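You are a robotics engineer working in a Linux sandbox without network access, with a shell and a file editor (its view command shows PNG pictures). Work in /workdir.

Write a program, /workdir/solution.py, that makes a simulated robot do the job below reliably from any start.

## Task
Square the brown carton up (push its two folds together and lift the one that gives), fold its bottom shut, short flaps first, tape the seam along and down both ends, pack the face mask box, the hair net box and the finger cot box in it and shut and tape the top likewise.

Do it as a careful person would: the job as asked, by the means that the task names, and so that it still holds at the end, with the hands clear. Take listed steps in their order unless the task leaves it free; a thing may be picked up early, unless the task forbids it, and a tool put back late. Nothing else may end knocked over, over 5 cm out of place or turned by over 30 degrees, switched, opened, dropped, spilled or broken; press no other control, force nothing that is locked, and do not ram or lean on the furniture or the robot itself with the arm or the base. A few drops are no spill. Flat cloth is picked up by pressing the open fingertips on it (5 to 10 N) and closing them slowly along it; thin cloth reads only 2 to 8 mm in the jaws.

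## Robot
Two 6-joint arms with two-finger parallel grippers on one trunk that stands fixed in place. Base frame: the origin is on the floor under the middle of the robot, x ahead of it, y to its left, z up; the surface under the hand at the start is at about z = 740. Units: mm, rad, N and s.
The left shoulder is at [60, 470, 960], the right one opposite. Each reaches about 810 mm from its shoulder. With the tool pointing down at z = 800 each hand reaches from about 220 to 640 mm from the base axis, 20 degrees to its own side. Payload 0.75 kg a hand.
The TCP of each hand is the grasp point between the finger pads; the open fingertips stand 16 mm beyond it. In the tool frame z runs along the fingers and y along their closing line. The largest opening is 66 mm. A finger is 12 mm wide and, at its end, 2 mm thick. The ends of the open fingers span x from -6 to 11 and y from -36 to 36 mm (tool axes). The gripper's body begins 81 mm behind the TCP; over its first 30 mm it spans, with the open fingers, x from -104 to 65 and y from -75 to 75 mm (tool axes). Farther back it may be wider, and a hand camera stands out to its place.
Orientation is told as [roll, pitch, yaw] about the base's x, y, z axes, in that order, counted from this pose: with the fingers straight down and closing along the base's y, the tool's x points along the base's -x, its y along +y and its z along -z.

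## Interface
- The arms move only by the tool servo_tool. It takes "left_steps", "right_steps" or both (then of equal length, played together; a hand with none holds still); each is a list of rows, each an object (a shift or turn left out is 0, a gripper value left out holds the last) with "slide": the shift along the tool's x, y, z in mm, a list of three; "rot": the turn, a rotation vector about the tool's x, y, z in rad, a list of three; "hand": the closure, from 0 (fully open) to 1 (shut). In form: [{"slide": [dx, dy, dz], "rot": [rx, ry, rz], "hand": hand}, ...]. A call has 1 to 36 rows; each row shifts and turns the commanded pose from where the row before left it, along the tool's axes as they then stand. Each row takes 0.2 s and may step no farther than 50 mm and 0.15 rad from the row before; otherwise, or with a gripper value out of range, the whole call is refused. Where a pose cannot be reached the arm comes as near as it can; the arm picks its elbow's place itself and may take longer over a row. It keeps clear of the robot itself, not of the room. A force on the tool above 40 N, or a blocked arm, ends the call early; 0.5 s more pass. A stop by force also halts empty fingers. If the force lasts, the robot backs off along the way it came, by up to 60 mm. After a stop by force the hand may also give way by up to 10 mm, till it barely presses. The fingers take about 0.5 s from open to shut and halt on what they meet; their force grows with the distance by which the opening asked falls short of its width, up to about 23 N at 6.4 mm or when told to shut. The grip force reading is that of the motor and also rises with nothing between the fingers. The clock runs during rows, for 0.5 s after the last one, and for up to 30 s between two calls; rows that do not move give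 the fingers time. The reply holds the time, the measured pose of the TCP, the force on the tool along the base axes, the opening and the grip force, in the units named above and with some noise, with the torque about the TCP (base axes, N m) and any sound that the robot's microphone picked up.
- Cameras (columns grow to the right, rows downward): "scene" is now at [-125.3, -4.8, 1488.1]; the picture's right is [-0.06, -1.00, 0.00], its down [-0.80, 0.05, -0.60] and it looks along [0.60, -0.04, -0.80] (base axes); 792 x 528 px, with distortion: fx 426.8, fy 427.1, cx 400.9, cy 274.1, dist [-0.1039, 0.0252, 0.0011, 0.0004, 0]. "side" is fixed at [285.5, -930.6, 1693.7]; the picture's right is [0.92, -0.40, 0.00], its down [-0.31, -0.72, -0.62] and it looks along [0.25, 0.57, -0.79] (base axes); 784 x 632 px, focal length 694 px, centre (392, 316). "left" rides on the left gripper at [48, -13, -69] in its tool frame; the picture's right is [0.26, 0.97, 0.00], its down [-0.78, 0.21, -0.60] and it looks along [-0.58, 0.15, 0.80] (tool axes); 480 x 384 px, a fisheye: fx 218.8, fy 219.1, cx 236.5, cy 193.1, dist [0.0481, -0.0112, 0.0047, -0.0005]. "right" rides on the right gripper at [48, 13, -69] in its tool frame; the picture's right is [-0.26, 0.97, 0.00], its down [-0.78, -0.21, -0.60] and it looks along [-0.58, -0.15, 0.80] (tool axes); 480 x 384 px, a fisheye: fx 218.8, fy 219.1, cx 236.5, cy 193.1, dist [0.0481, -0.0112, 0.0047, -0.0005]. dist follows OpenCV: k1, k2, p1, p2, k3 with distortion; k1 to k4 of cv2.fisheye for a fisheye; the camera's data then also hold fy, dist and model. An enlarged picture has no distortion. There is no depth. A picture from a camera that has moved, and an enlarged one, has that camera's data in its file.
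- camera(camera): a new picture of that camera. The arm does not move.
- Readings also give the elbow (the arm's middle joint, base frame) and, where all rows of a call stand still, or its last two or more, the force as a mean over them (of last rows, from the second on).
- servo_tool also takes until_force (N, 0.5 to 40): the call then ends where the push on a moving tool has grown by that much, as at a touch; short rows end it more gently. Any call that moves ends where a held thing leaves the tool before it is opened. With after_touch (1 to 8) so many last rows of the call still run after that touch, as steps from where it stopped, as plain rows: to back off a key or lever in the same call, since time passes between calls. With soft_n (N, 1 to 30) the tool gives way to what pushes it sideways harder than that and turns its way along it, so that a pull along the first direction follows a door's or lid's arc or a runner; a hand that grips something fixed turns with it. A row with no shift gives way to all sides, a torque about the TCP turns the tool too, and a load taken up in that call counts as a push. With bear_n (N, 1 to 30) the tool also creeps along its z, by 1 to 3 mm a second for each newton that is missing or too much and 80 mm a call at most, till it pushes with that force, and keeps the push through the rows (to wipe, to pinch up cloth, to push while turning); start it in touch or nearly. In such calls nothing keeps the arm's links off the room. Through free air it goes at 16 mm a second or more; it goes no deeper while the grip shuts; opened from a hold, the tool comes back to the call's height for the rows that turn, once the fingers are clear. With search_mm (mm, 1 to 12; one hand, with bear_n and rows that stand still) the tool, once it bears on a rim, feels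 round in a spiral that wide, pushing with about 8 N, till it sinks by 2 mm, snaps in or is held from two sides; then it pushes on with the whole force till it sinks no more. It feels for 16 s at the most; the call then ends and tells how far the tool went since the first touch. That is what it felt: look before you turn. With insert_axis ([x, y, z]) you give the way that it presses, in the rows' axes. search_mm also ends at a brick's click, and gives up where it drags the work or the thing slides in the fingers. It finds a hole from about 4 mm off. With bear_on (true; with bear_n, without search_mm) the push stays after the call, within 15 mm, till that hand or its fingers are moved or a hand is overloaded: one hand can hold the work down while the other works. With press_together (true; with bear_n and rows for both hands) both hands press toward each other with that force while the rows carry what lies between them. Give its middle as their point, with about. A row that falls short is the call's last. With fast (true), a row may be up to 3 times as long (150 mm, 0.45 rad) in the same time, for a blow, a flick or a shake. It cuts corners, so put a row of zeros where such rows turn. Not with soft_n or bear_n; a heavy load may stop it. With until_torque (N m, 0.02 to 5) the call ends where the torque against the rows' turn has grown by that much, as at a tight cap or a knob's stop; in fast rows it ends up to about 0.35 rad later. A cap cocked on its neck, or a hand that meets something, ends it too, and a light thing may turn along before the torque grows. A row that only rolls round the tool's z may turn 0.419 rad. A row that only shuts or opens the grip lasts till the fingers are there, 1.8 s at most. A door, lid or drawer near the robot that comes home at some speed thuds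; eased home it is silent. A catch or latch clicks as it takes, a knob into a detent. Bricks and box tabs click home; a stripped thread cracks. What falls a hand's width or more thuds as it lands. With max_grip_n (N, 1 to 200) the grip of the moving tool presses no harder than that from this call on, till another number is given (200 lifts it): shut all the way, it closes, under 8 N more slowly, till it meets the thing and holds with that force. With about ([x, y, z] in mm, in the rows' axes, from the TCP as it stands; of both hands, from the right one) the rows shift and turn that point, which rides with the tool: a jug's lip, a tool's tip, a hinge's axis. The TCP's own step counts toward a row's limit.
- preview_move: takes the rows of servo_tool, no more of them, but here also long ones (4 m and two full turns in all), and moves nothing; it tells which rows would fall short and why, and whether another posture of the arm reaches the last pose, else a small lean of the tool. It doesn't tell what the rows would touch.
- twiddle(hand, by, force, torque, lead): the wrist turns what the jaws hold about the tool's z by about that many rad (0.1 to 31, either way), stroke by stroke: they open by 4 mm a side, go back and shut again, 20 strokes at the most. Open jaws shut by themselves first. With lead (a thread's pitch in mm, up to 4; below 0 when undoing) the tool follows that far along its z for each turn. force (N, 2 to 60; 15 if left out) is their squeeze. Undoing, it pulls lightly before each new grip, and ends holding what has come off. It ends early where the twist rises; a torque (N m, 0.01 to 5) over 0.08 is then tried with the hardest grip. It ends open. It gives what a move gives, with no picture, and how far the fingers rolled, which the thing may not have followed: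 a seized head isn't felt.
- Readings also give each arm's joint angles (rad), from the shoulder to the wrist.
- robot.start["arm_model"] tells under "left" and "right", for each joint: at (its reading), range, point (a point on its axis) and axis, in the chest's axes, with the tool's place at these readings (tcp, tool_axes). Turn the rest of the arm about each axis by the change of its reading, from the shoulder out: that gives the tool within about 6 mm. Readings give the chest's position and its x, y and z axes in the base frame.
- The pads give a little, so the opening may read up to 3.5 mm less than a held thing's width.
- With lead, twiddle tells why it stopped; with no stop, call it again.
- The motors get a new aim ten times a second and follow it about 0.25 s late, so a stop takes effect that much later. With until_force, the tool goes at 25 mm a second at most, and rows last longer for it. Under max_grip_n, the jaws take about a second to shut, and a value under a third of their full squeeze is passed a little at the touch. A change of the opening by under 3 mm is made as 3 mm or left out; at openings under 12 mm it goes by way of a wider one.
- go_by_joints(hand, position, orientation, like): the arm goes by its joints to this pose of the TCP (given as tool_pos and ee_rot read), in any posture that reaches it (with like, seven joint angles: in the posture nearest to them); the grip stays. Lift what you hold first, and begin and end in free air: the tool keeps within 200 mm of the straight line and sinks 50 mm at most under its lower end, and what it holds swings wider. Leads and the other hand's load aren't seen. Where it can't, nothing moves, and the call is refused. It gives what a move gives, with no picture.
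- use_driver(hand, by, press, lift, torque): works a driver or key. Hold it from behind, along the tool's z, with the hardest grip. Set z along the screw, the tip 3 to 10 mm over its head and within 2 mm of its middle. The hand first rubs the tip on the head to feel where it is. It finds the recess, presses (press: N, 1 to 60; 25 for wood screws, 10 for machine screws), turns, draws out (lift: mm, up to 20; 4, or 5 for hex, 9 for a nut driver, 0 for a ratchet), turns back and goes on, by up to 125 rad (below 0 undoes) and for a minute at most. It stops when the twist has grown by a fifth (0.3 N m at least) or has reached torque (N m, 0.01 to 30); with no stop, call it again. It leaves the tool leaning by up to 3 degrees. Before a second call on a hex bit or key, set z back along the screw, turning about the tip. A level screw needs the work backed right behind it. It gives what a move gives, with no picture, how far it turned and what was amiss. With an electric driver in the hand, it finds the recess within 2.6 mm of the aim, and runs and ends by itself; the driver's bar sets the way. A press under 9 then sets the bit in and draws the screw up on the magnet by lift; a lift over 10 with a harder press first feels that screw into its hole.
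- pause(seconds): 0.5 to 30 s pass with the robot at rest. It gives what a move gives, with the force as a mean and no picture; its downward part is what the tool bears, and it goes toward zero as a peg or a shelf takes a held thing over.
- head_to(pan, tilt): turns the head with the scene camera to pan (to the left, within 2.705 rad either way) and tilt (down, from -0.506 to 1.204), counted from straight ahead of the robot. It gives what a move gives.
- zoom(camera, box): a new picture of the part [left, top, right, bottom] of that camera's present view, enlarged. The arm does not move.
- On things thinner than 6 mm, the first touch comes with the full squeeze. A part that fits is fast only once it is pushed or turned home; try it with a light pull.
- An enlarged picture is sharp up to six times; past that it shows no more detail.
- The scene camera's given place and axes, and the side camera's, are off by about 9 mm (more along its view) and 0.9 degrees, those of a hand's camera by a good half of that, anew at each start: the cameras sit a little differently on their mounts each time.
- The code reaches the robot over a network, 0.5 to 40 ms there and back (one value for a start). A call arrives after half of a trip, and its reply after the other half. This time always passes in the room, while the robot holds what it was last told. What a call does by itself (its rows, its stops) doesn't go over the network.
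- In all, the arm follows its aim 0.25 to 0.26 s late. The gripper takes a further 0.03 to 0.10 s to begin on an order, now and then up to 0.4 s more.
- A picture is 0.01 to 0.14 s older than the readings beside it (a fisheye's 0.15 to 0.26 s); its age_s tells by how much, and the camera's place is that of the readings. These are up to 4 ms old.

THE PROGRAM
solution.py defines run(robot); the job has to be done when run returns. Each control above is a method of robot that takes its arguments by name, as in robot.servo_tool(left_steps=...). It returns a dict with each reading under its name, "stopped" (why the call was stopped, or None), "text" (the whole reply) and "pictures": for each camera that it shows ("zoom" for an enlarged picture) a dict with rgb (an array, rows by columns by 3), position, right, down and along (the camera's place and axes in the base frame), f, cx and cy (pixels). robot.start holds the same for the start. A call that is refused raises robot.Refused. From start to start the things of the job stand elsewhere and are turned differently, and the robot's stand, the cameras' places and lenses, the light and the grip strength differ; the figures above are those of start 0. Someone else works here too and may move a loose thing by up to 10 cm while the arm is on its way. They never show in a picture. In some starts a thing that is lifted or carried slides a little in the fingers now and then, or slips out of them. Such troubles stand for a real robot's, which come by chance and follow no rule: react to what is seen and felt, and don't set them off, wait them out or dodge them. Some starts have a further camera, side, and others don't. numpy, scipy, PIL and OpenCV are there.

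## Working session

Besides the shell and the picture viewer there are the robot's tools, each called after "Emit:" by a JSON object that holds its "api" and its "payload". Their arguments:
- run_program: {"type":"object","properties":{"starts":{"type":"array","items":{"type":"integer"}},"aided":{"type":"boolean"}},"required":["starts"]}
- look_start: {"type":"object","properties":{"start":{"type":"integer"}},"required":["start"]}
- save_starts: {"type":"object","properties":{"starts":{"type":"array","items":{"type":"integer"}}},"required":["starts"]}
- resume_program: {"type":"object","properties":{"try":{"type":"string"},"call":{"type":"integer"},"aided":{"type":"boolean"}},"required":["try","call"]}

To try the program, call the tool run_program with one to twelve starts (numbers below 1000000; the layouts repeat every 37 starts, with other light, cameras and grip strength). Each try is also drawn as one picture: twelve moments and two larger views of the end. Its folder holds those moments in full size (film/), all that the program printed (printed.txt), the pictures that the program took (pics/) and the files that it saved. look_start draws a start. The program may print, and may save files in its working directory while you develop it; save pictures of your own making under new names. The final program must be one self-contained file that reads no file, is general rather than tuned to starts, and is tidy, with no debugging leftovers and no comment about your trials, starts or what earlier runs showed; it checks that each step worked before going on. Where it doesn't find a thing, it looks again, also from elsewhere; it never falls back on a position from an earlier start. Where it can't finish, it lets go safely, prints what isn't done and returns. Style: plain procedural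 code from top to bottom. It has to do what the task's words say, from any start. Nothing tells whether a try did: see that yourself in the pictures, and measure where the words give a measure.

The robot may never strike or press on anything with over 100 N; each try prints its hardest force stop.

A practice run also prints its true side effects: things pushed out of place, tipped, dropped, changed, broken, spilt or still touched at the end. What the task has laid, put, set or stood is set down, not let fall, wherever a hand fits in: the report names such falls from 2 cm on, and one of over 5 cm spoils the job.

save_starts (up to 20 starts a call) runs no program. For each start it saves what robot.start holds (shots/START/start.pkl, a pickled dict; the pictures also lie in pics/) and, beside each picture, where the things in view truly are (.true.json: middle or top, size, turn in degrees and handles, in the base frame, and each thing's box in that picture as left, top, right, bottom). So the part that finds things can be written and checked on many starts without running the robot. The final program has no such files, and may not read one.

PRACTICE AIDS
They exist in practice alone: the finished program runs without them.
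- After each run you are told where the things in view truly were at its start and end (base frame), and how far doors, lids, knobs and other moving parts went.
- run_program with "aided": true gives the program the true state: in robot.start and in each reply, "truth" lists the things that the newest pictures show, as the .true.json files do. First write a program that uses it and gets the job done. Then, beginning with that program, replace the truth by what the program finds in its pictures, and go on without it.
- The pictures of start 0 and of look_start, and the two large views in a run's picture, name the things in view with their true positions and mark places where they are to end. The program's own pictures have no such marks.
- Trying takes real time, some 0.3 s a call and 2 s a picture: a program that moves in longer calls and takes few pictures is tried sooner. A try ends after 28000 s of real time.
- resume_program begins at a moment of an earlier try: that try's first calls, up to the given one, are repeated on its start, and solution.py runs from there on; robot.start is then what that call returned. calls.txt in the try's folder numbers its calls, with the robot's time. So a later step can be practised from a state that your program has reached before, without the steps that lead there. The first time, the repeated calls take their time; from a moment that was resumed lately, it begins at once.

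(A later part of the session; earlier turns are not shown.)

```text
truly, at the end (base frame, mm): brown carton middle [459.0, -163.0, 792.0], turned -70.0 degrees; face mask box middle [363.0, -144.0, 768.0], turned 110.0 degrees; brown carton inside top [377.0, -193.0, 748.0], turned -70.0 degrees; hair net box middle [364.0, -145.0, 808.0], turned 110.0 degrees; finger cot box middle [400.0, -251.0, 764.0], turned -70.0 degrees; red tape gun middle [436.0, -552.0, 769.0], turned 9.0 degrees; brown carton right top flap middle [403.0, -270.0, 839.0], turned to 89.9 degrees (shut 90.0, open 0.0); brown carton right wall middle [420.0, -311.0, 792.0], turned to 87.7 degrees (shut 90.0, open 0.0); brown carton back top flap middle [338.0, -214.0, 843.0], turned to 90.2 degrees (shut 90.0, open 0.0); brown carton back wall middle [298.0, -229.0, 792.0], turned to 92.3 degrees (shut 90.0, open 0.0); brown carton right bottom flap middle [403.0, -270.0, 745.0], turned to 89.7 degrees (shut 90.0, open 0.0)
truly, parts that move: brown carton front bottom flap turns from 90 (shut) to 0 (open) degrees: 0 at the start, -1.3 to 90.3 on the way, 90 at the end; brown carton left bottom flap turns from 90 (shut) to 0 (open) degrees: 0 at the start, 0 to 98.1 on the way, 89.7 at the end; brown carton left wall turns from 90 (shut) to 0 (open) degrees: 2 at the start, 2 to 115 on the way, 87.7 at the end; brown carton back bottom flap turns from 90 (shut) to 0 (open) degrees: 0 at the start, -1.5 to 90.3 on the way, 90 at the end; brown carton back wall turns from 90 (shut) to 0 (open) degrees: 178 at the start, 65 to 178 on the way, 92.3 at the end; brown carton right bottom flap turns from 90 (shut) to 0 (open) degrees: -0 at the start, -0 to 113.1 on the way, 89.7 at the end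; brown carton left top flap turns from 90 (shut) to 0 (open) degrees: 0 at the start, 0 to 94.6 on the way, 89.9 at the end; brown carton front top flap turns from 90 (shut) to 0 (open) degrees: 0 at the start, -1.1 to 90.3 on the way, 90.2 at the end
The carton is packed and taped shut.

start 172: the program ran to its end; ended at 1307 s after 790 calls; force stops 0; side effects: none; picture: runs/103_start172/film.png
truly, at the start (base frame, mm): brown carton middle [443.0, -158.0, 742.0], turned -87.0 degrees; face mask box middle [452.0, 124.0, 765.0], turned 107.0 degrees; brown carton inside top [399.0, -160.0, 828.0], turned -87.0 degrees; hair net box middle [536.0, 151.0, 763.0], turned 107.0 degrees; finger cot box middle [618.0, 176.0, 761.0], turned 107.0 degrees; brown carton left bottom flap middle [352.0, -127.0, 749.0], turned to 0.0 degrees (shut 90.0, open 0.0); order tray middle [536.0, 151.0, 745.0], turned 107.0 degrees; brown carton front bottom flap middle [349.0, -163.0, 742.0], turned to 0.0 degrees (shut 90.0, open 0.0); brown carton left wall middle [442.0, -123.0, 749.0], turned to 2.0 degrees (shut 90.0, open 0.0); brown carton back bottom flap middle [357.0, -332.0, 752.0], turned to 0.0 degrees (shut 90.0, open 0.0); brown carton left top flap middle [531.0, -119.0, 749.0], turned to 0.0 degrees (shut 90.0, open 0.0); brown carton right bottom flap middle [363.0, -367.0, 745.0], turned to -0.0 degrees (shut 90.0, open 0.0); brown carton back wall middle [451.0, -328.0, 752.0], turned to 178.0 degrees (shut 90.0, open 0.0); brown carton front top flap middle [537.0, -154.0, 742.0], turned to 0.0 degrees (shut 90.0, open 0.0)
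truly, at the end (base frame, mm): brown carton middle [460.0, -167.0, 792.0], turned -69.0 degrees; face mask box middle [363.0, -151.0, 768.0], turned 112.0 degrees; brown carton inside top [379.0, -199.0, 748.0], turned -69.0 degrees; hair net box middle [362.0, -149.0, 808.0], turned 111.0 degrees; finger cot box middle [404.0, -257.0, 764.0], turned -68.0 degrees; red tape gun middle [383.0, -531.0, 769.0], turned 22.0 degrees; brown carton right top flap middle [407.0, -276.0, 839.0], turned to 89.9 degrees (shut 90.0, open 0.0); brown carton right wall middle [424.0, -315.0, 792.0], turned to 87.7 degrees (shut 90.0, open 0.0); brown carton back top flap middle [340.0, -221.0, 843.0], turned to 90.2 degrees (shut 90.0, open 0.0); brown carton back wall middle [300.0, -236.0, 792.0], turned to 92.3 degrees (shut 90.0, open 0.0); brown carton right bottom flap middle [407.0, -276.0, 745.0], turned to 89.7 degrees (shut 90.0, open 0.0)
truly, parts that move: brown carton left bottom flap turns from 90 (shut) to 0 (open) degrees: 0 at the start, 0 to 97.7 on the way, 89.7 at the end; brown carton front bottom flap turns from 90 (shut) to 0 (open) degrees: 0 at the start, -1.5 to 90.3 on the way, 90 at the end; brown carton left wall turns from 90 (shut) to 0 (open) degrees: 2 at the start, 2 to 115.5 on the way, 87.7 at the end; brown carton back bottom flap turns from 90 (shut) to 0 (open) degrees: 0 at the start, -1.6 to 90.3 on the way, 90 at the end; brown carton left top flap turns from 90 (shut) to 0 (open) degrees: 0 at the start, 0 to 93.7 on the way, 89.9 at the end; brown carton right bottom flap turns from 90 (shut) to 0 (open) degrees: -0 at the start, -0 to 113.7 on the way, 89.7 at the end; brown carton back wall turns from 90 (shut) to 0 (open) degrees: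 178 at the start, 64.5 to 178 on the way, 92.3 at the end; brown carton front top flap turns from 90 (shut) to 0 (open) degrees: 0 at the start, -2 to 90.3 on the way, 90.2 at the end
The carton is packed and taped shut.

start 173: the program ran to its end; ended at 1277 s after 789 calls; force stops 0; side effects: none; picture: runs/103_start173/film.png
truly, at the start (base frame, mm): brown carton middle [327.0, -86.0, 742.0], turned 10.0 degrees; face mask box middle [268.0, 247.0, 765.0], turned 99.0 degrees; brown carton inside top [335.0, -130.0, 828.0], turned 10.0 degrees; hair net box middle [354.0, 261.0, 763.0], turned 99.0 degrees; finger cot box middle [439.0, 276.0, 761.0], turned 99.0 degrees; order tray middle [354.0, 261.0, 745.0], turned 99.0 degrees; brown carton left wall middle [293.0, -92.0, 749.0], turned to 2.0 degrees (shut 90.0, open 0.0); brown carton left top flap middle [278.0, -3.0, 749.0], turned to 0.0 degrees (shut 90.0, open 0.0); brown carton left bottom flap middle [308.0, -180.0, 749.0], turned to 0.0 degrees (shut 90.0, open 0.0); brown carton front top flap middle [312.0, 7.0, 742.0], turned to 0.0 degrees (shut 90.0, open 0.0); brown carton front bottom flap middle [343.0, -178.0, 742.0], turned to 0.0 degrees (shut 90.0, open 0.0); brown carton back wall middle [495.0, -57.0, 752.0], turned to 178.0 degrees (shut 90.0, open 0.0); brown carton back top flap middle [479.0, 35.0, 752.0], turned to 0.0 degrees (shut 90.0, open 0.0); brown carton back bottom flap middle [511.0, -150.0, 752.0], turned to 0.0 degrees (shut 90.0, open 0.0); brown carton right bottom flap middle [545.0, -140.0, 745.0], turned to -0.0 degrees (shut 90.0, open 0.0); red tape gun middle [335.0, -468.0, 769.0], turned 11.0 degrees
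truly, at the end (base frame, mm): brown carton middle [460.0, -170.0, 792.0], turned -71.0 degrees; face mask box middle [362.0, -152.0, 768.0], turned -71.0 degrees; brown carton inside top [378.0, -199.0, 748.0], turned -71.0 degrees; hair net box middle [362.0, -153.0, 808.0], turned -71.0 degrees; finger cot box middle [397.0, -259.0, 764.0], turned -71.0 degrees; red tape gun middle [324.0, -466.0, 769.0], turned 12.0 degrees; brown carton right top flap middle [404.0, -277.0, 839.0], turned to 89.9 degrees (shut 90.0, open 0.0); brown carton right wall middle [419.0, -317.0, 792.0], turned to 87.7 degrees (shut 90.0, open 0.0); brown carton back top flap middle [339.0, -220.0, 843.0], turned to 90.2 degrees (shut 90.0, open 0.0); brown carton back wall middle [298.0, -235.0, 792.0], turned to 92.3 degrees (shut 90.0, open 0.0); brown carton right bottom flap middle [404.0, -277.0, 745.0], turned to 89.7 degrees (shut 90.0, open 0.0); order tray middle [354.0, 261.0, 745.0], turned 100.0 degrees; brown carton front top flap middle [419.0, -185.0, 843.0], turned to 90.2 degrees (shut 90.0, open 0.0)
truly, parts that move: brown carton left wall turns from 90 (shut) to 0 (open) degrees: 2 at the start, 2 to 114.5 on the way, 87.7 at the end; brown carton left top flap turns from 90 (shut) to 0 (open) degrees: 0 at the start, 0 to 97 on the way, 89.9 at the end; brown carton left bottom flap turns from 90 (shut) to 0 (open) degrees: 0 at the start, 0 to 104.6 on the way, 89.7 at the end; brown carton front top flap turns from 90 (shut) to 0 (open) degrees: 0 at the start, -1.2 to 90.3 on the way, 90.2 at the end; brown carton front bottom flap turns from 90 (shut) to 0 (open) degrees: 0 at the start, -1.4 to 90.3 on the way, 90 at the end; brown carton back wall turns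 from 90 (shut) to 0 (open) degrees: 178 at the start, 65.5 to 178 on the way, 92.3 at the end; brown carton back top flap turns from 90 (shut) to 0 (open) degrees: 0 at the start, -1 to 90.3 on the way, 90.2 at the end; brown carton back bottom flap turns from 90 (shut) to 0 (open) degrees: 0 at the start, -1.3 to 90.3 on the way, 90 at the end
The carton is packed and taped shut.
```

```bash
cd /workdir; ./mk.sh dev/t1.py; ls runs/103_start163/film runs/103_start166/pics | tail -30
```

```text
591_zoom.json
591_zoom.png
592_zoom.json
592_zoom.png
599_right.json
599_right.png
606_zoom.json
606_zoom.png
607_zoom.json
607_zoom.png
677_zoom.json
677_zoom.png
678_zoom.json
678_zoom.png
679_zoom.json
679_zoom.png
680_zoom.json
680_zoom.png
682_right.json
682_right.png
694_zoom.json
694_zoom.png
699_zoom.json
699_zoom.png
704_zoom.json
704_zoom.png
709_zoom.json
709_zoom.png
713_zoom.json
713_zoom.png
```

```bash
cd /workdir && ls && wc -l dev/*.py && ls runs | tail -20
```

```text
__pycache__
dev
mk.sh
pics
runs
shots
solution.py
start0
tools
view
    93 dev/aid.py
   566 dev/base.py
   225 dev/base_v1.py
   299 dev/base_v2.py
    60 dev/c1.py
    64 dev/cal.py
    37 dev/cam_old.py
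   258 dev/dbg.py
   125 dev/dbg_v2.py
    20 dev/e1.py
    36 dev/e10.py
    60 dev/e11.py
    42 dev/e12.py
    35 dev/e13.py
    27 dev/e14.py
    23 dev/e15.py
    35 dev/e16.py
    26 dev/e17.py
    42 dev/e18.py
    25 dev/e19.py
    33 dev/e2.py
    33 dev/e20.py
    48 dev/e21.py
    37 dev/e22.py
    44 dev/e23.py
    19 dev/e24.py
    33 dev/e25.py
    19 dev/e26.py
    14 dev/e27.py
    16 dev/e28.py
    18 dev/e29.py
    25 dev/e3.py
    59 dev/e30.py
    21 dev/e31.py
    17 dev/e32.py
    22 dev/e33.py
    27 dev/e4.py
    22 dev/e5.py
    20 dev/e6.py
    18 dev/e7.py
    22 dev/e8.py
    38 dev/e9.py
   220 dev/f.py
   121 dev/fit0.py
    34 dev/gun0.py
     6 dev/head.py
   335 dev/s1.py
   133 dev/s1_old.py
   122 dev/s2.py
   309 dev/s3.py
   240 dev/s4.py
    86 dev/t1.py
    23 dev/t2.py
   212 dev/v.py
   174 dev/v_area.py
  4718 total
096_start161
097_start160
097_start161
098_start160
099_start160
100_start161
101_start128
102_start160
103_start162
103_start163
103_start164
103_start165
103_start166
103_start167
103_start168
103_start169
103_start170
103_start171
103_start172
103_start173
```

```bash
cd /workdir && cat dev/t1.py
```

```text
# ---------------------------------------------------------------- the job

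def retried(action, tries):
    """Carries out an action with one set of arguments after another, till it works."""
    for arguments in tries[:-1]:
        try:
            return action(*arguments)
        except (Failed, S['robot'].Refused) as why:
            print('Once more, because', why); say(S['n'], 'AGAIN', why)
    return action(*tries[-1])


def prepare():
    """Calibrates cameras and arms, finds the things and slides the flat carton to where it can be squared up."""
    park(*HANDS)
    face_table()
    views = []
    for _ in range(2):
        survey(views)
        find_things()
        map_table()
        S['work'] = work_place()
        lay_out(*S['work'])
    S['rest'] = gun_rest()


def square(height, newtons):
    withdraw(*HANDS)
    lock_square(*square_up(lay_out(*S['work']), height, newtons))


def shut(z, creased):
    withdraw(*HANDS)
    c, e, _, _ = find_standing(z, (42 * creased, 0, 0, 0))
    fold_short_flaps(c, e, creased)
    fold_long_flaps(c, e)
    park('right')
    S['tacked'] = False


def let_go():
    """Lays down what the hands hold and takes them out of the way."""
    for h in HANDS[::-1]:
        try:
            check_hands()
            if holding(h):
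                go(h, shifted(aim(h), Z * 70), step=12, push=NOTHING)
                put_gun(S['home']) if S['carried'] == 'tape gun' else set_down(h, S['carried'])
            withdraw(h)
        except Exception as why:
            print('The %s hand is not clear: %s' % (h, why))


def run(robot):
    begin(robot); resume(robot)
    steps = [('finding the things', prepare, [()] * 2),
             ('squaring the carton up', square, [(10, 17), (8.5, 20), (11.5, 19), (10, 22)]),
             ('standing it bottom up', stand_up, [()] * 3),
             ('folding its bottom shut', shut, [(BOTTOM_UP, True)] * 3),
             ('taping its bottom', tape, [(BOTTOM_UP, 'rest', aside) for aside in (-2, 6, -10, -2)]),
             ('turning it upright', flip, [()] * 3),
             *[('packing the %s box' % name, pack, [(name,)] * 6) for name in BOXES],
             ('folding its top shut', shut, [(UPRIGHT, False)] * 3),
             ('taping its top', tape, [(UPRIGHT, 'home', aside) for aside in (3, 11, -5, 3)]),
             ('taking the hands away', withdraw, [HANDS] * 2)]
    for k, (_, action, tries) in enumerate(steps):
        if skipped(k): continue
        try:
            retried(action, tries)
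        except Exception as why:
            print('Stopped, because', why); fail_note(why)
            let_go()
            print('Not done:', ', '.join(name for name, _, _ in steps[k:]))
            return
    print('The carton is packed and taped shut.')


debug_run = run


def run(robot):
    try:
        debug_run(robot)
    finally:
        save_log()
```

```bash
cd /workdir && cat dev/s1.py
```

```text
# ---------------------------------------------------------------- choosing where to work

def place_change(a, b):
    """The shift and the shorter turn, in degrees, from one place on the table to another."""
    return vec(b[0] - a[0], b[1] - a[1], (b[2] - a[2] + 180) % 360 - 180)


def footprint(c, e, half):
    """Points on the table along the sides of an oblong, as balls without size."""
    rim = vec(*[(i, j, 0) for t in np.linspace(-1, 1, 15) for s in (-1, 1) for i, j in ((t, s), (s, t))]) * (*half, 0)
    return np.column_stack([vec(*c[:2], TABLE + 9) + rim @ level(e).T, np.zeros(len(rim))])


def room_for(c, e, half):
    """How far an oblong on the table stays from the other things on it."""
    return gap_to(footprint(c, e, half), [(p, A, h + Z * 30) for name, (p, A, h) in S['things'].items() if name not in ('carton', *FIXED)])


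def map_table():
    """Notes which spots belong to the table's top, which is paler than the floor beyond its edges."""
    pic = look(WHOLE_TABLE)
    S['table'] = cv2.medianBlur(np.uint8(sampled(pic, pic['light'], table_grid(np.arange(0, 900, 5), np.arange(-900, 600, 5))) > 0.56), 7)


def on_table(points):
    cells = np.int32((vec(*points)[:, :2] + (-8, 900)) / 5)
    return bool(S['table'][tuple(np.clip(cells, 0, np.subtract(S['table'].shape, 1)).T)].all())


def best_of(places, cost, merit):
    """The place with the highest merit, which is 1 at most, less its cost."""
    best = (-99, None)
    for place in sorted(places, key=cost):
        if 1 - cost(place) <= best[0]:
            break
        value = 1
        for part in merit(place):
            value = min(value, part)
            if value - cost(place) <= best[0]:
                break
        best = max(best, (value - cost(place), place), key=lambda b: b[0])
    return best[1]


def work_place():
    """Where the standing carton is within both arms' reach, on the table and clear of the tray."""
    def cost(place):
        return (((vec(*place) - (365, -195, -65)) / (110, 90, 14)) ** 2).sum()

    def merit(place):
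        c, e = vec(*place[:2], UPRIGHT), heading(place[2])
        yield 1 if on_table([c - X * 62]) else -9
        yield (room_for(c, e, (128, 93)) + 4) / 24
        yield ease('left', [squeeze('left', lean(-e, 82), c + Z * 24, e, gap) for gap in (0, 14)], 0)[0]

    places = [(x, y, yaw) for x in range(325, 470, 10) for y in range(-275, -130, 10) for yaw in range(-74, -55, 3)]
    x, y, yaw = best_of(places, cost, merit); plan_note('work', (x, y, yaw), cost, merit)
    return vec(x, y, 0), heading(yaw)


def squaring_place(flat, c2, e2):
    """Where the flat carton is best squared up, which may be where it lies, and how far it is to slide along as it opens."""
    def cost(place):
        away = np.linalg.norm(place_change(flat, place) * (1, 1, 3))
        return (((vec(*place) - (385, -200, -85, 65)) / (350, 250, 70, 120)) ** 2).sum() + (away > 0) * (0.12 + away / 2000)

    def merit(place):
        c, e = vec(*place[:2], TABLE), heading(place[2])
        fold, shift, tube = c - e * 205, place[3], c + e * (place[3] - 85) + Z * 88.5
        yield 1 if on_table([c + e * s - X * 45 for s in (-170, 170)]) and c[0] - 137 * abs(e[1]) - 205 * abs(e[0]) > 190 else -9
        yield (room_for(c, e, (207, 137)) + 12) / 24
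        yield ease('left', squaring_poses('left', fold, e, shift), 0)[0]
        yield ease('right', squaring_poses('right', fold, e, shift)[:2], 0)[0]
        yield ease('right', squaring_poses('right', fold, e, shift)[2:], 66)[0]
        yield ease('left', creasing_poses(tube, e), 0)[0]
        for h in HANDS:
            yield best_roll(h, standing_rolls(h), standing_stations(tube, e, 86, c2, e2)[::2])[0]

    places = [tuple(flat)] + [(x, y, yaw) for x in range(330, 530, 20) for y in range(-330, -90, 15) for yaw in range(-112, -55, 8)]
    best = best_of([(*place, shift) for place in places for shift in (65, 85, 105)], cost, merit); plan_note('square', best, cost, merit); say('PLAN gap %.0f bend %.2f' % squaring_gap(best[:3], best[3]))
    return best[:3], best[3]


# ---------------------------------------------------------------- squaring up and standing

def drag_way(start, goal):
    """Places through which the flat carton can slide to its goal without meeting anything."""
    goal = start + place_change(start, goal)

    def room(a, b):
        return min(room_for(x, heading(x[2]), (207, 137)) for x in np.linspace(a, b, 12)[1:])

    rng = np.random.default_rng(0)
    ways = [[goal]] + [[start + (goal - start) * rng.random() + rng.normal(0, 1, 3) * (45, 45, 12), goal] for _ in range(120)]
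    enough = min(15, room(start, start), room(goal, goal))
    return max(ways, key=lambda way: min(enough, *map(room, [start] + way, way))
               - np.abs(np.diff([start] + way, axis=0) * (1, 1, 3)).sum() / 100 - len(way))


def pressing(hand, spot, place, z, facing):
    """The pose with the fingertips z above a spot of the flat carton; the hand is turned as it would be with the carton at facing."""
    p, far = (vec(*x[:2], TABLE + z) + level(heading(x[2])) @ vec(*spot, 0) for x in (place, facing))
    return tip(p, lean(homeward(hand, far), np.interp(math.hypot(far[0] - 60, far[1] - 470), (630, 750), (0, 40)) * (hand == 'left')))


def drag(goal):
    """Slides the flat carton toward a place under the right fingertips; or, if it is near, turns it under those of both hands."""
    def on(hand, x, z):
        return pressing(hand, spots[hand], x, z, x if turning else S['place']['carton'])

    def play(places, z, **options):
        move(**{h: [on(h, x, z) for x in places] for h in spots}, **options)

    def comfort(spot):
        ends = [here + np.clip(change, -most, most) * t for t in (0, 1)]
        return min(0.4, *(ease('left', [pressing('left', spot, x, z, x) for z in (70, 8)], 0)[0] for x in ends)) + abs(spot[0]) / 1000

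    here, most = S['place']['carton'], vec(15, 15, 35)
    change = place_change(here, goal)
    turning = np.linalg.norm(change[:2]) < max(12, 2 * abs(change[2])) and abs(change[2]) > 2.5
    spots = {'right': (15, 0)}
    if turning:
        spots = {'left': max(((-180, 0), (-160, 100), (-90, 110), (-160, -100)), key=comfort), 'right': (130, 0)}
    hovering((vec(*here[:2], TABLE), heading(here[2])), find_flat,
             lambda c, e: [travel(h, on(h, S['place']['carton'], 60), grip=0) for h in spots])
    start = S['place']['carton']
    way = [start + np.clip(change, -most, most)] if turning else drag_way(start, vec(*goal[:2], start[2]))
    play([start], 22)
    play([start], 8, step=5, rest=1, push={h: -Z * 5 for h in spots})
    for x, x2 in zip([start] + way, way):
        lead = {h: unit(on(h, x2, 0)[0] - on(h, x, 0)[0]) * 2 - Z * 5 for h in spots}
        play([x], 8, push=lead)
        play(np.linspace(x, x2, 6), 8, step=12, spin=0.06, rest=2)
    play(way[-1:], 16, rest=1, push={h: NOTHING for h in spots})
    play(way[-1:], 70)
    S['place']['carton'], S['things']['carton'] = way[-1], upright((*way[-1][:2], TABLE), heading(way[-1][2]), (207, 137, 14))
    park(*spots)


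def lay_out(c2, e2):
    """Slides the flat carton till it lies well for squaring up; returns how far it is to slide along as it opens."""
    for _ in range(10):
        find_flat()
        goal, shift = squaring_place(S['place']['carton'], c2, e2)
        if np.abs(place_change(S['place']['carton'], goal) / (6, 6, 2.5)).max() < 1:
            break
        drag(goal)
    return shift


def slant(e, deg):
    """Tool axes with the fingers pointing down and, by deg, toward e; the jaws close along e."""
    return frame(e * sin(deg) - Z * cos(deg), x=np.cross(e, Z))


def stopping(fold, e, s, z, deg):
    """The left hand's pose with its shut fingertips s beyond the left fold and z above the table.
    Near the boxes it swings toward its shoulder, which takes the gripper's body away from them."""
    swing = np.interp(gap_to(vec((*(fold - e * 110 + Z * 20), 0)), [S['things'][name] for name in BOXES]), (15, 45), (17, 0))
    return tip(fold + e * (s - 2 - 6 * sin(swing)) + Z * z, slant(turn(Z, swing) @ e, deg))


def hooking(fold, e, s, z, half=33):
    """The right hand's pose with its outer fingertip, half from the TCP, s beyond the left fold and z above the table."""
    R = slant(e, -10)
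    return tip(fold + e * s + Z * z, R, (2.5, half * np.sign(R[:, 1] @ e), 16))


def squaring_poses(hand, fold, e, shift):
    """The outermost poses of a hand in squaring up, from where it hovers."""
    if hand == 'left':
        sliding = ((-40, 1, 28), (-6, 1, 39), (-6, 1, 45), (-20, 3, 39), (-30, 8, 32), (-28, 50, 40), (-60, 100, 40))
        return [stopping(fold, e, -12, z, 24) for z in (45, 1)] + [stopping(fold, e, shift + s, z, deg) for s, z, deg in sliding]
    return [hooking(fold, e, *s) for s in ((428, 45, 0), (428, 0, 0), (418, 11), (shift + 160, 155))]


def touch_table(hand, at):
    """Lowers shut fingertips on the table; returns how much higher than reckoned they stand."""
    go(hand, shifted(at, Z * 8))
    go(hand, shifted(at, -Z * 2), step=4, rest=2, push=-Z * 4)
    p, R = pose(hand)
    go(hand, shifted(at, Z * 35), push=NOTHING)
    return min((p + R @ vec(x, y, 16))[2] for x in (-3.5, 8.5) for y in (-2, 2)) - TABLE


def square_up(shift, height, newtons):
    """Pushes the folds together, lifts the right one till the tube stands square, and keeps hold of it there."""
    def hover(c, e):
        for h in HANDS:
            enter(h, squaring_poses(h, c - e * 205, e, shift), grip=0)

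    def stop(s, z, deg=24):
        return stopping(fold, e, s, z, deg)

    def hook(s, z):
        return hooking(fold, e, s, z + lift)

    def strut(deg, newtons):
        return {'left': e * (newtons * cos(deg) + 1) - Z * (2 + newtons / 4), 'right': -newtons * (e * cos(deg) + Z * sin(deg))}

    def check(most):
        if abs((lag('left') - lag('right')) @ e - snug) > most:
            back = [shifted(hook(s, 28), lag('left') * (-1, -1, 0)) for s in (412, 440)]
            move([aim('left')], back, step=12, push={h: NOTHING for h in HANDS})
            move([shifted(aim('left'), Z * 60 - e * 10)], [shifted(aim('right'), Z * 60)])
            raise Failed('the carton does not open')

    c, e = hovering(find_flat(), find_flat, hover)
    fold = c - e * 205
    lift = touch_table('right', hooking(fold, e, 428, 0, 0)); note('touch %.1f' % lift)
    move([stop(-14, 25)], [hook(424, 35)], grip={'right': 66})
    move([stop(-12, 5)], [hook(422, 15)], step=8)
    move([stop(-10, 1)], [hook(420, height)], step=3, rest=1, push={'left': -Z * 2})
    move([stop(0, 1)], [hook(412, height)], step=3, rest=1)
    z = height
    for _ in range(8):
        high = z - lag('right')[2] - height
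        if abs(high) < 0.8:
            break
        z -= np.clip(high * 0.7, -1.5, 1.5)
        go('right', hook(412, z), rest=1)
    move([stop(0, 1)], [hook(410, z)], rest=2, push=strut(0, newtons)); note('pressed z%.1f' % (z - lag('right')[2]), HANDS)
    snug = np.clip((lag('left') - lag('right')) @ e, -10, 10)
    move([stop(0, 1)], [hook(410, 26)], step=4, rest=2); note('lifted', HANDS)
    last = vec(7, 0, 24)
    for *now, newtons in ((20, 0, 24, 13), (35, 0, 24, 9), (60, shift - 35, 28, 2), (75, shift, 39, 2), (93, shift, 45, 2)):
        check(22 + now[0] / 6)
        way = np.linspace(last, now, 4)[1:]
        move([stop(s - 2 * (d > 35), 1.5, t) for d, s, t in way], [hook(s + 240 + 170 * cos(d), 4.5 + 170 * sin(d)) for d, s, t in way],
             step=10, push=strut(now[0], newtons))
        last = now; note('arc %d %.0f' % (now[0], (lag('left') - lag('right')) @ e - snug), HANDS)
    go('right', aim('right'), rest=1, push=strut(93, 13)['right'])
    go('left', *[stop(shift - s, z, deg) for s, z, deg in ((16, 3, 38), (28, 8, 32), (28, 50, 40), (60, 100, 40))], step=20, push=NOTHING)
    for angles, newtons in (((105,), 6), ((112, 118), 3), ((105, 94), 4)):
        go('right', *[hook(shift + 240 + 170 * cos(d), 4.5 + 170 * sin(d)) for d in angles], step=10, push=-Z * newtons - e); note('over')
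    go('right', aim('right'), rest=1, push=-Z * 14)
    return fold + e * (shift + 120) + Z * 88.5, e


def creasing(c, e, deg, off):
    """The left hand's pose with its fingertips off the lying tube's left bottom flap, when that is folded in by deg."""
    a = np.cross(Z, e)
    out, swing = -e * cos(deg) - a * sin(deg), np.interp(deg, (0, 45, 90), (0, 10, 35))
    return tip(c - e * 121.75 - a * 47 + (e * sin(deg) - a * cos(deg)) * 68 + out * off + Z * 15,
               lean(-e * cos(swing) - a * sin(swing), 75))


def creasing_poses(c, e):
    return [creasing(c, e, *s) for s in ((0, 40), (45, 4), (90, 4))]


def lock_square(c, e):
    """Creases the left bottom flap of the lying tube inward, which keeps the tube from falling flat again."""
    a = np.cross(Z, e)
    S['things']['carton'], S['place']['carton'] = upright(c, e, (128, 137, 90)), vec(*c[:2], azimuth(e))
    enter('left', creasing_poses(c, e))
    go('left', creasing(c, e, 0, 15))
    go('left', *[creasing(c, e, d, 4) for d in (0, 15, 30, 45)], step=15, push=(e + a) * 2.5)
    go('left', *[creasing(c, e, d, 4) for d in (60, 75, 90)], step=12, rest=2, push=a * 4.5); note('locked', HANDS)
    go('left', *[creasing(c, e, d, 10) for d in (70, 50, 25, 0)], creasing(c, e, 0, 40), step=25, push=NOTHING)
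    go('right', shifted(aim('right'), Z * 30), step=8, push=NOTHING)
    go('right', shifted(aim('right'), Z * 40 + e * 60)); note('free')


def squeeze(hand, R, p, e, gap):
    """The pose with a hand's fingertips gap away from its end wall, on the line through p along e."""
    d = e * SIDE[hand]
    return tip(p - d * (123.5 + gap), R, (2.5 + np.clip(R[:, 0] @ d * 30, -6, 6), 0, 16))


def turning_stations(p, e, p2, e2, height):
    """The squeezed line's point and direction, the share of the turn done and the fingers' gap, from lifting to setting down."""
    up, up2 = vec(*p[:2], height), vec(*p2[:2], height)
    return [(p, e, 0, 35)] + [(up + (up2 - up) * t, unit(e + (e2 - e) * t), t, 0) for t in np.linspace(0, 1, 13)] + [(p2, e2, 1, 14)]


def best_roll(hand, rolls, stations):
    """The ease and the first joint angles of the best of a hand's rolls, and that roll; a roll gives the tool's axes along the turn."""
    best = (-99,)
    for roll in rolls:
        if best[0] < 1:
            tried = ease(hand, [squeeze(hand, roll(e, t), p, e, gap) for p, e, t, gap in stations])
            best = best if tried[0] <= best[0] else (*tried, roll)
    return best


def turn_over(rolls, stations):
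    """Squeezes the end walls, turns the carton in the air and sets it down."""
    def play(stations, newtons=None, **options):
        way = {h: [squeeze(h, chosen[h](e, t), p, e, gap) for p, e, t, gap in stations] for h in HANDS}
        move(**way, push=None if newtons is None else {h: stations[-1][1] * SIDE[h] * newtons for h in HANDS}, **options)

    (p, e, *_), *air, (p2, e2, *_) = stations
    chosen = {}
    for h in HANDS:
        _, q, chosen[h] = best_roll(h, rolls[h], stations); say('roll %s %d %.2f' % (h, rolls[h].index(chosen[h]), _))
        if q is None:
            raise Failed('the %s arm cannot turn the carton here' % h)
        travel(h, q)
    play([(p, e, 0, 12)])
    settle(*HANDS)
    play([(p, e, 0, 0)], step=5, rest=1); note('near', HANDS)
    play([(p, e, 0, 0)], 9, rest=2); note('pinch', HANDS)
    play(air[:1], step=15); note('up')
    for k in (1, 5, 9):
        play(air[k:k + 4], 9, step=15, spin=0.1)
    held = (lag('left') - lag('right')) @ e2 > -18; note('rolled %.0f' % ((lag('left') - lag('right')) @ e2), HANDS)
    play([(p2 + Z * 25, e2, 1, 0)], step=15)
    play([(p2 - Z * 2, e2, 1, 0)], step=6, rest=1); note('low', HANDS)
    play([(p2 - Z * 2, e2, 1, 3)], 0, rest=2)
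    play([(p2 + Z * up, e2, 1, gap) for up, gap in ((5, 14), (40, 20), (70, 32))], step=10); note('free')
    if not held:
        raise Failed('the carton was not held between the hands')


def standing_rolls(hand):
    firsts = (90, 60) if hand == 'left' else (90, 60, 30, 0, -20)
    return [lambda e, t, first=first: turn(e, first - 90 * t) @ lean(-e * SIDE[hand], 90) for first in firsts]


def standing_stations(c, e, shear, c2, e2):
    return turning_stations(c + Z * 40 + e * 40 * cos(shear), e, vec(*c2[:2], BOTTOM_UP) + np.cross(Z, e2) * 40, e2, 955)


def stand_up():
    """Stands the lying tube on its top flaps at the work place."""
    c2, e2 = S['work']
    withdraw(*HANDS)
    c, e, shear = find_tube()
    if shear < 65:
        raise Failed('the carton does not stay square')
    move([aim('left')], [aim('right')], grip={'left': 60, 'right': 60})
    turn_over({h: standing_rolls(h) for h in HANDS}, standing_stations(c, e, shear, c2, e2))
    S['things']['carton'], S['place']['carton'] = upright(vec(*c2[:2], BOTTOM_UP), e2, (126, 90, 137)), vec(*c2[:2], azimuth(e2))
```

```bash
cd /workdir && cat dev/s2.py; head -5 solution.py; grep -c "def note" solution.py
```

```text
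# ---------------------------------------------------------------- shutting one end

def on_flap(c, e, n, deg, r, off=0):
    """A point on the flap of the wall that faces n, folded in by deg: r from its crease and off above its middle plane."""
    crease = c + n * 121.75 + Z * 47 if abs(n @ e) > 0.5 else c + n * 86.75 + Z * 51
    return crease + (Z * cos(deg) - n * sin(deg)) * r + (n * cos(deg) + Z * sin(deg)) * off


def swing_flap(hand, place, n, angles, newtons, most):
    """Pushes the flap of the wall that faces n through the angles, with more force where the hand lags behind."""
    for first, deg in zip(angles, angles[1:]):
        way = -n * cos(deg) - Z * sin(deg)
        go(hand, *[place(d) for d in np.linspace(first, deg, 3)], step=10, rest=1, push=way * newtons)
        for _ in range(4):
            behind = (aim(hand)[0] - pose(hand)[0]) @ way
            if behind < 5 or newtons >= most:
                break
            newtons = min(most, newtons + 0.25 * behind)
            go(hand, aim(hand), rest=1, push=way * newtons)
        newtons += 0.25 * min(behind, 0); note('swing %d %.1f lag %.0f' % (deg, newtons, behind))
        if behind > 15:
            raise Failed('a flap does not fold')


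def pinch_flap(hand):
    jaws(hand, 0, max_grip_n=200)
    if width(hand) < 1.3:
        raise Failed('a flap was missed')


def caging(c, e, h, tilt=0, opening=3.5):
    """The right hand astride the back flap, its inner fingertip h above the crease."""
    a, M = np.cross(Z, e), turn(e, tilt)
    return in_line('right', on_flap(c, e, a, 0, 0) + e * 62 + M @ (Z * h - a * (opening / 2 - 1.75)), M @ -a)


def fold_short_flaps(c, e, creased):
    """Folds both short flaps and leans the back flap over them. Ends with the right hand holding the back flap."""
    a = np.cross(Z, e)
    S['things']['carton'] = upright(c, e, (126, 90, 137))

    def right(deg, off):
        return tip(on_flap(c, e, e, deg, np.interp(deg, (0, 45), (62, 70)), off) - a * 52,
                   turn(e, -22) @ lean(e, np.interp(deg, (0, 90), (30, 0))))

    def left(deg, off, across=-8):
        return reaching('left', on_flap(c, e, -e, deg, 56 + 8 * (across > 0), off) + a * across, 50)

    pinch = tip(on_flap(c, e, -a, 0, 61) - e * 60, lean(-e, 40))
    travel('left', backed(pinch, 70), grip=30)
    travel('right', shifted(right(0, 40), Z * 30), grip=0)
    go('left', backed(pinch, 40))
    settle('left')
    go('left', pinch, step=10, rest=1)
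    pinch_flap('left'); note('pinched', ['left'])
    go('right', right(0, 15))
    swing_flap('right', lambda deg: right(deg, 5), e, (0, 20, 50, 80, 108), 4, 9)
    go('right', *[right(d, 8) for d in (85, 65, 45)], step=20, push=NOTHING)
    go('right', (vec(*right(45, 8)[0][:2], caging(c, e, 102)[0][2]), lean(e, 0)), caging(c, e, 102), grip=30)
    settle('right')
    go('right', caging(c, e, 58), step=12, rest=1)
    pinch_flap('right'); note('back', ['right'])
    jaws('left', 40)
    go('left', backed(pinch, 80))
    if not creased:
        go('left', left(0, 45, 0), left(0, 30, 50), left(0, 15, 50), grip=0)
        swing_flap('left', lambda deg: left(deg, 5, 50), -e, (0, 20, 50, 78), 3.5, 9)
        go('left', *[left(d, 8, 50) for d in (60, 40, 25)], step=20, push=NOTHING)
    go('left', shifted(left(30, 25), Z * 30 * creased), grip=16)
    go('left', left(30, 10))
    go('left', *[left(d, 4) for d in np.linspace(40, 92, 7)], step=12, rest=2, push=-Z * 6); note('left', ['left'])
    go('right', caging(c, e, 58, 0, 24), grip=30, rest=2)
    go('right', caging(c, e, -6, 0, 24), step=8, rest=2, push=-Z * 4); note('cage', ['right'])
    go('right', *[caging(c, e, -6, t, 24) for t in np.linspace(7, 56, 8)], spin=0.07, rest=1, push=-Z * 6); note('tilt', ['right'])
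    go('left', left(80, 8), left(80, 15), shifted(left(80, 15), Z * 20), step=10, push=NOTHING)
    go('left', shifted(left(80, 15), Z * 90 - e * 120)); note('off')


def fold_long_flaps(c, e):
    """Brings the back flap down, then the front flap. Ends with the left fingers pressing on both."""
    a = np.cross(Z, e)

    def nip(deg, out=0):
        return tip(on_flap(c, e, a, deg, 62) - e * (101 + out), frame(e, x=a * sin(deg) - Z * cos(deg)))

    def leaving(r):
        return in_line('right', on_flap(c, e, a, 43, r, -4) + e * 62, turn(e, 36) @ -a)

    def press(deg, off):
        return tip(on_flap(c, e, a, deg, 54, off) + e * 5, lean(-a, 0))

    def front(deg, off):
        return reaching('left', on_flap(c + slid, e, -a, deg, np.interp(deg, (40, 90), (70, 62)), off) + a * 31 - e * 72, 50)

    travel('left', nip(43, 70), grip=44)
    go('left', nip(43, 35))
    settle('left')
    go('left', nip(43), step=10, rest=1)
    pinch_flap('left'); note('nip', ['left'])
    go('right', leaving(10), step=8, spin=0.08, push=NOTHING, grip=40)
    go('right', leaving(60), leaving(120), step=15); note('out')
    go('left', *[nip(d) for d in (50, 60, 70, 78)], spin=0.08, rest=2); note('rolled', ['left'])
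    S['things']['carton'] = upright(c, e, (126, 90, 80))
    S['things']['flap'] = upright(c - a * 87 + Z * 94, e, (120, 10, 46))
    travel('right', shifted(press(80, 10), Z * 70))
    go('right', press(80, 15))
    settle('right')
    go('right', press(80, 2), step=6, rest=1, push=-Z * 5); note('on', ['right'])
    jaws('left', 10)
    go('left', nip(78, 40), step=10)
    go('right', press(90, 2), step=6, rest=1, push=-Z * 17); note('down', ['right'])
    slid = (pose('right')[0] - aim('right')[0]) * vec(1, 1, 0)
    go('left', nip(60, 80))
    travel('left', shifted(front(0, 28), Z * 30 - e * 100), grip=60)
    go('left', shifted(front(0, 28), Z * 30 - e * 75), front(0, 28))
    go('left', front(0, 6), step=10)
    swing_flap('left', lambda deg: front(deg, 2), -a, (0, 12, 30, 50, 70, 86), 6.5, 13)
    go('left', front(90, 2), rest=2, push=-Z * 16); note('straddle', ['left'])
    go('right', shifted(press(90, 2), Z * 60), step=10, push=NOTHING); note('away')
    del S['things']['flap']
    S['things']['carton'] = upright(vec(*c[:2], TABLE), e, (126, 90, c[2] + 55 - TABLE))
import math
from contextlib import suppress
import numpy as np
import cv2
from scipy.spatial.transform import Rotation
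1
```

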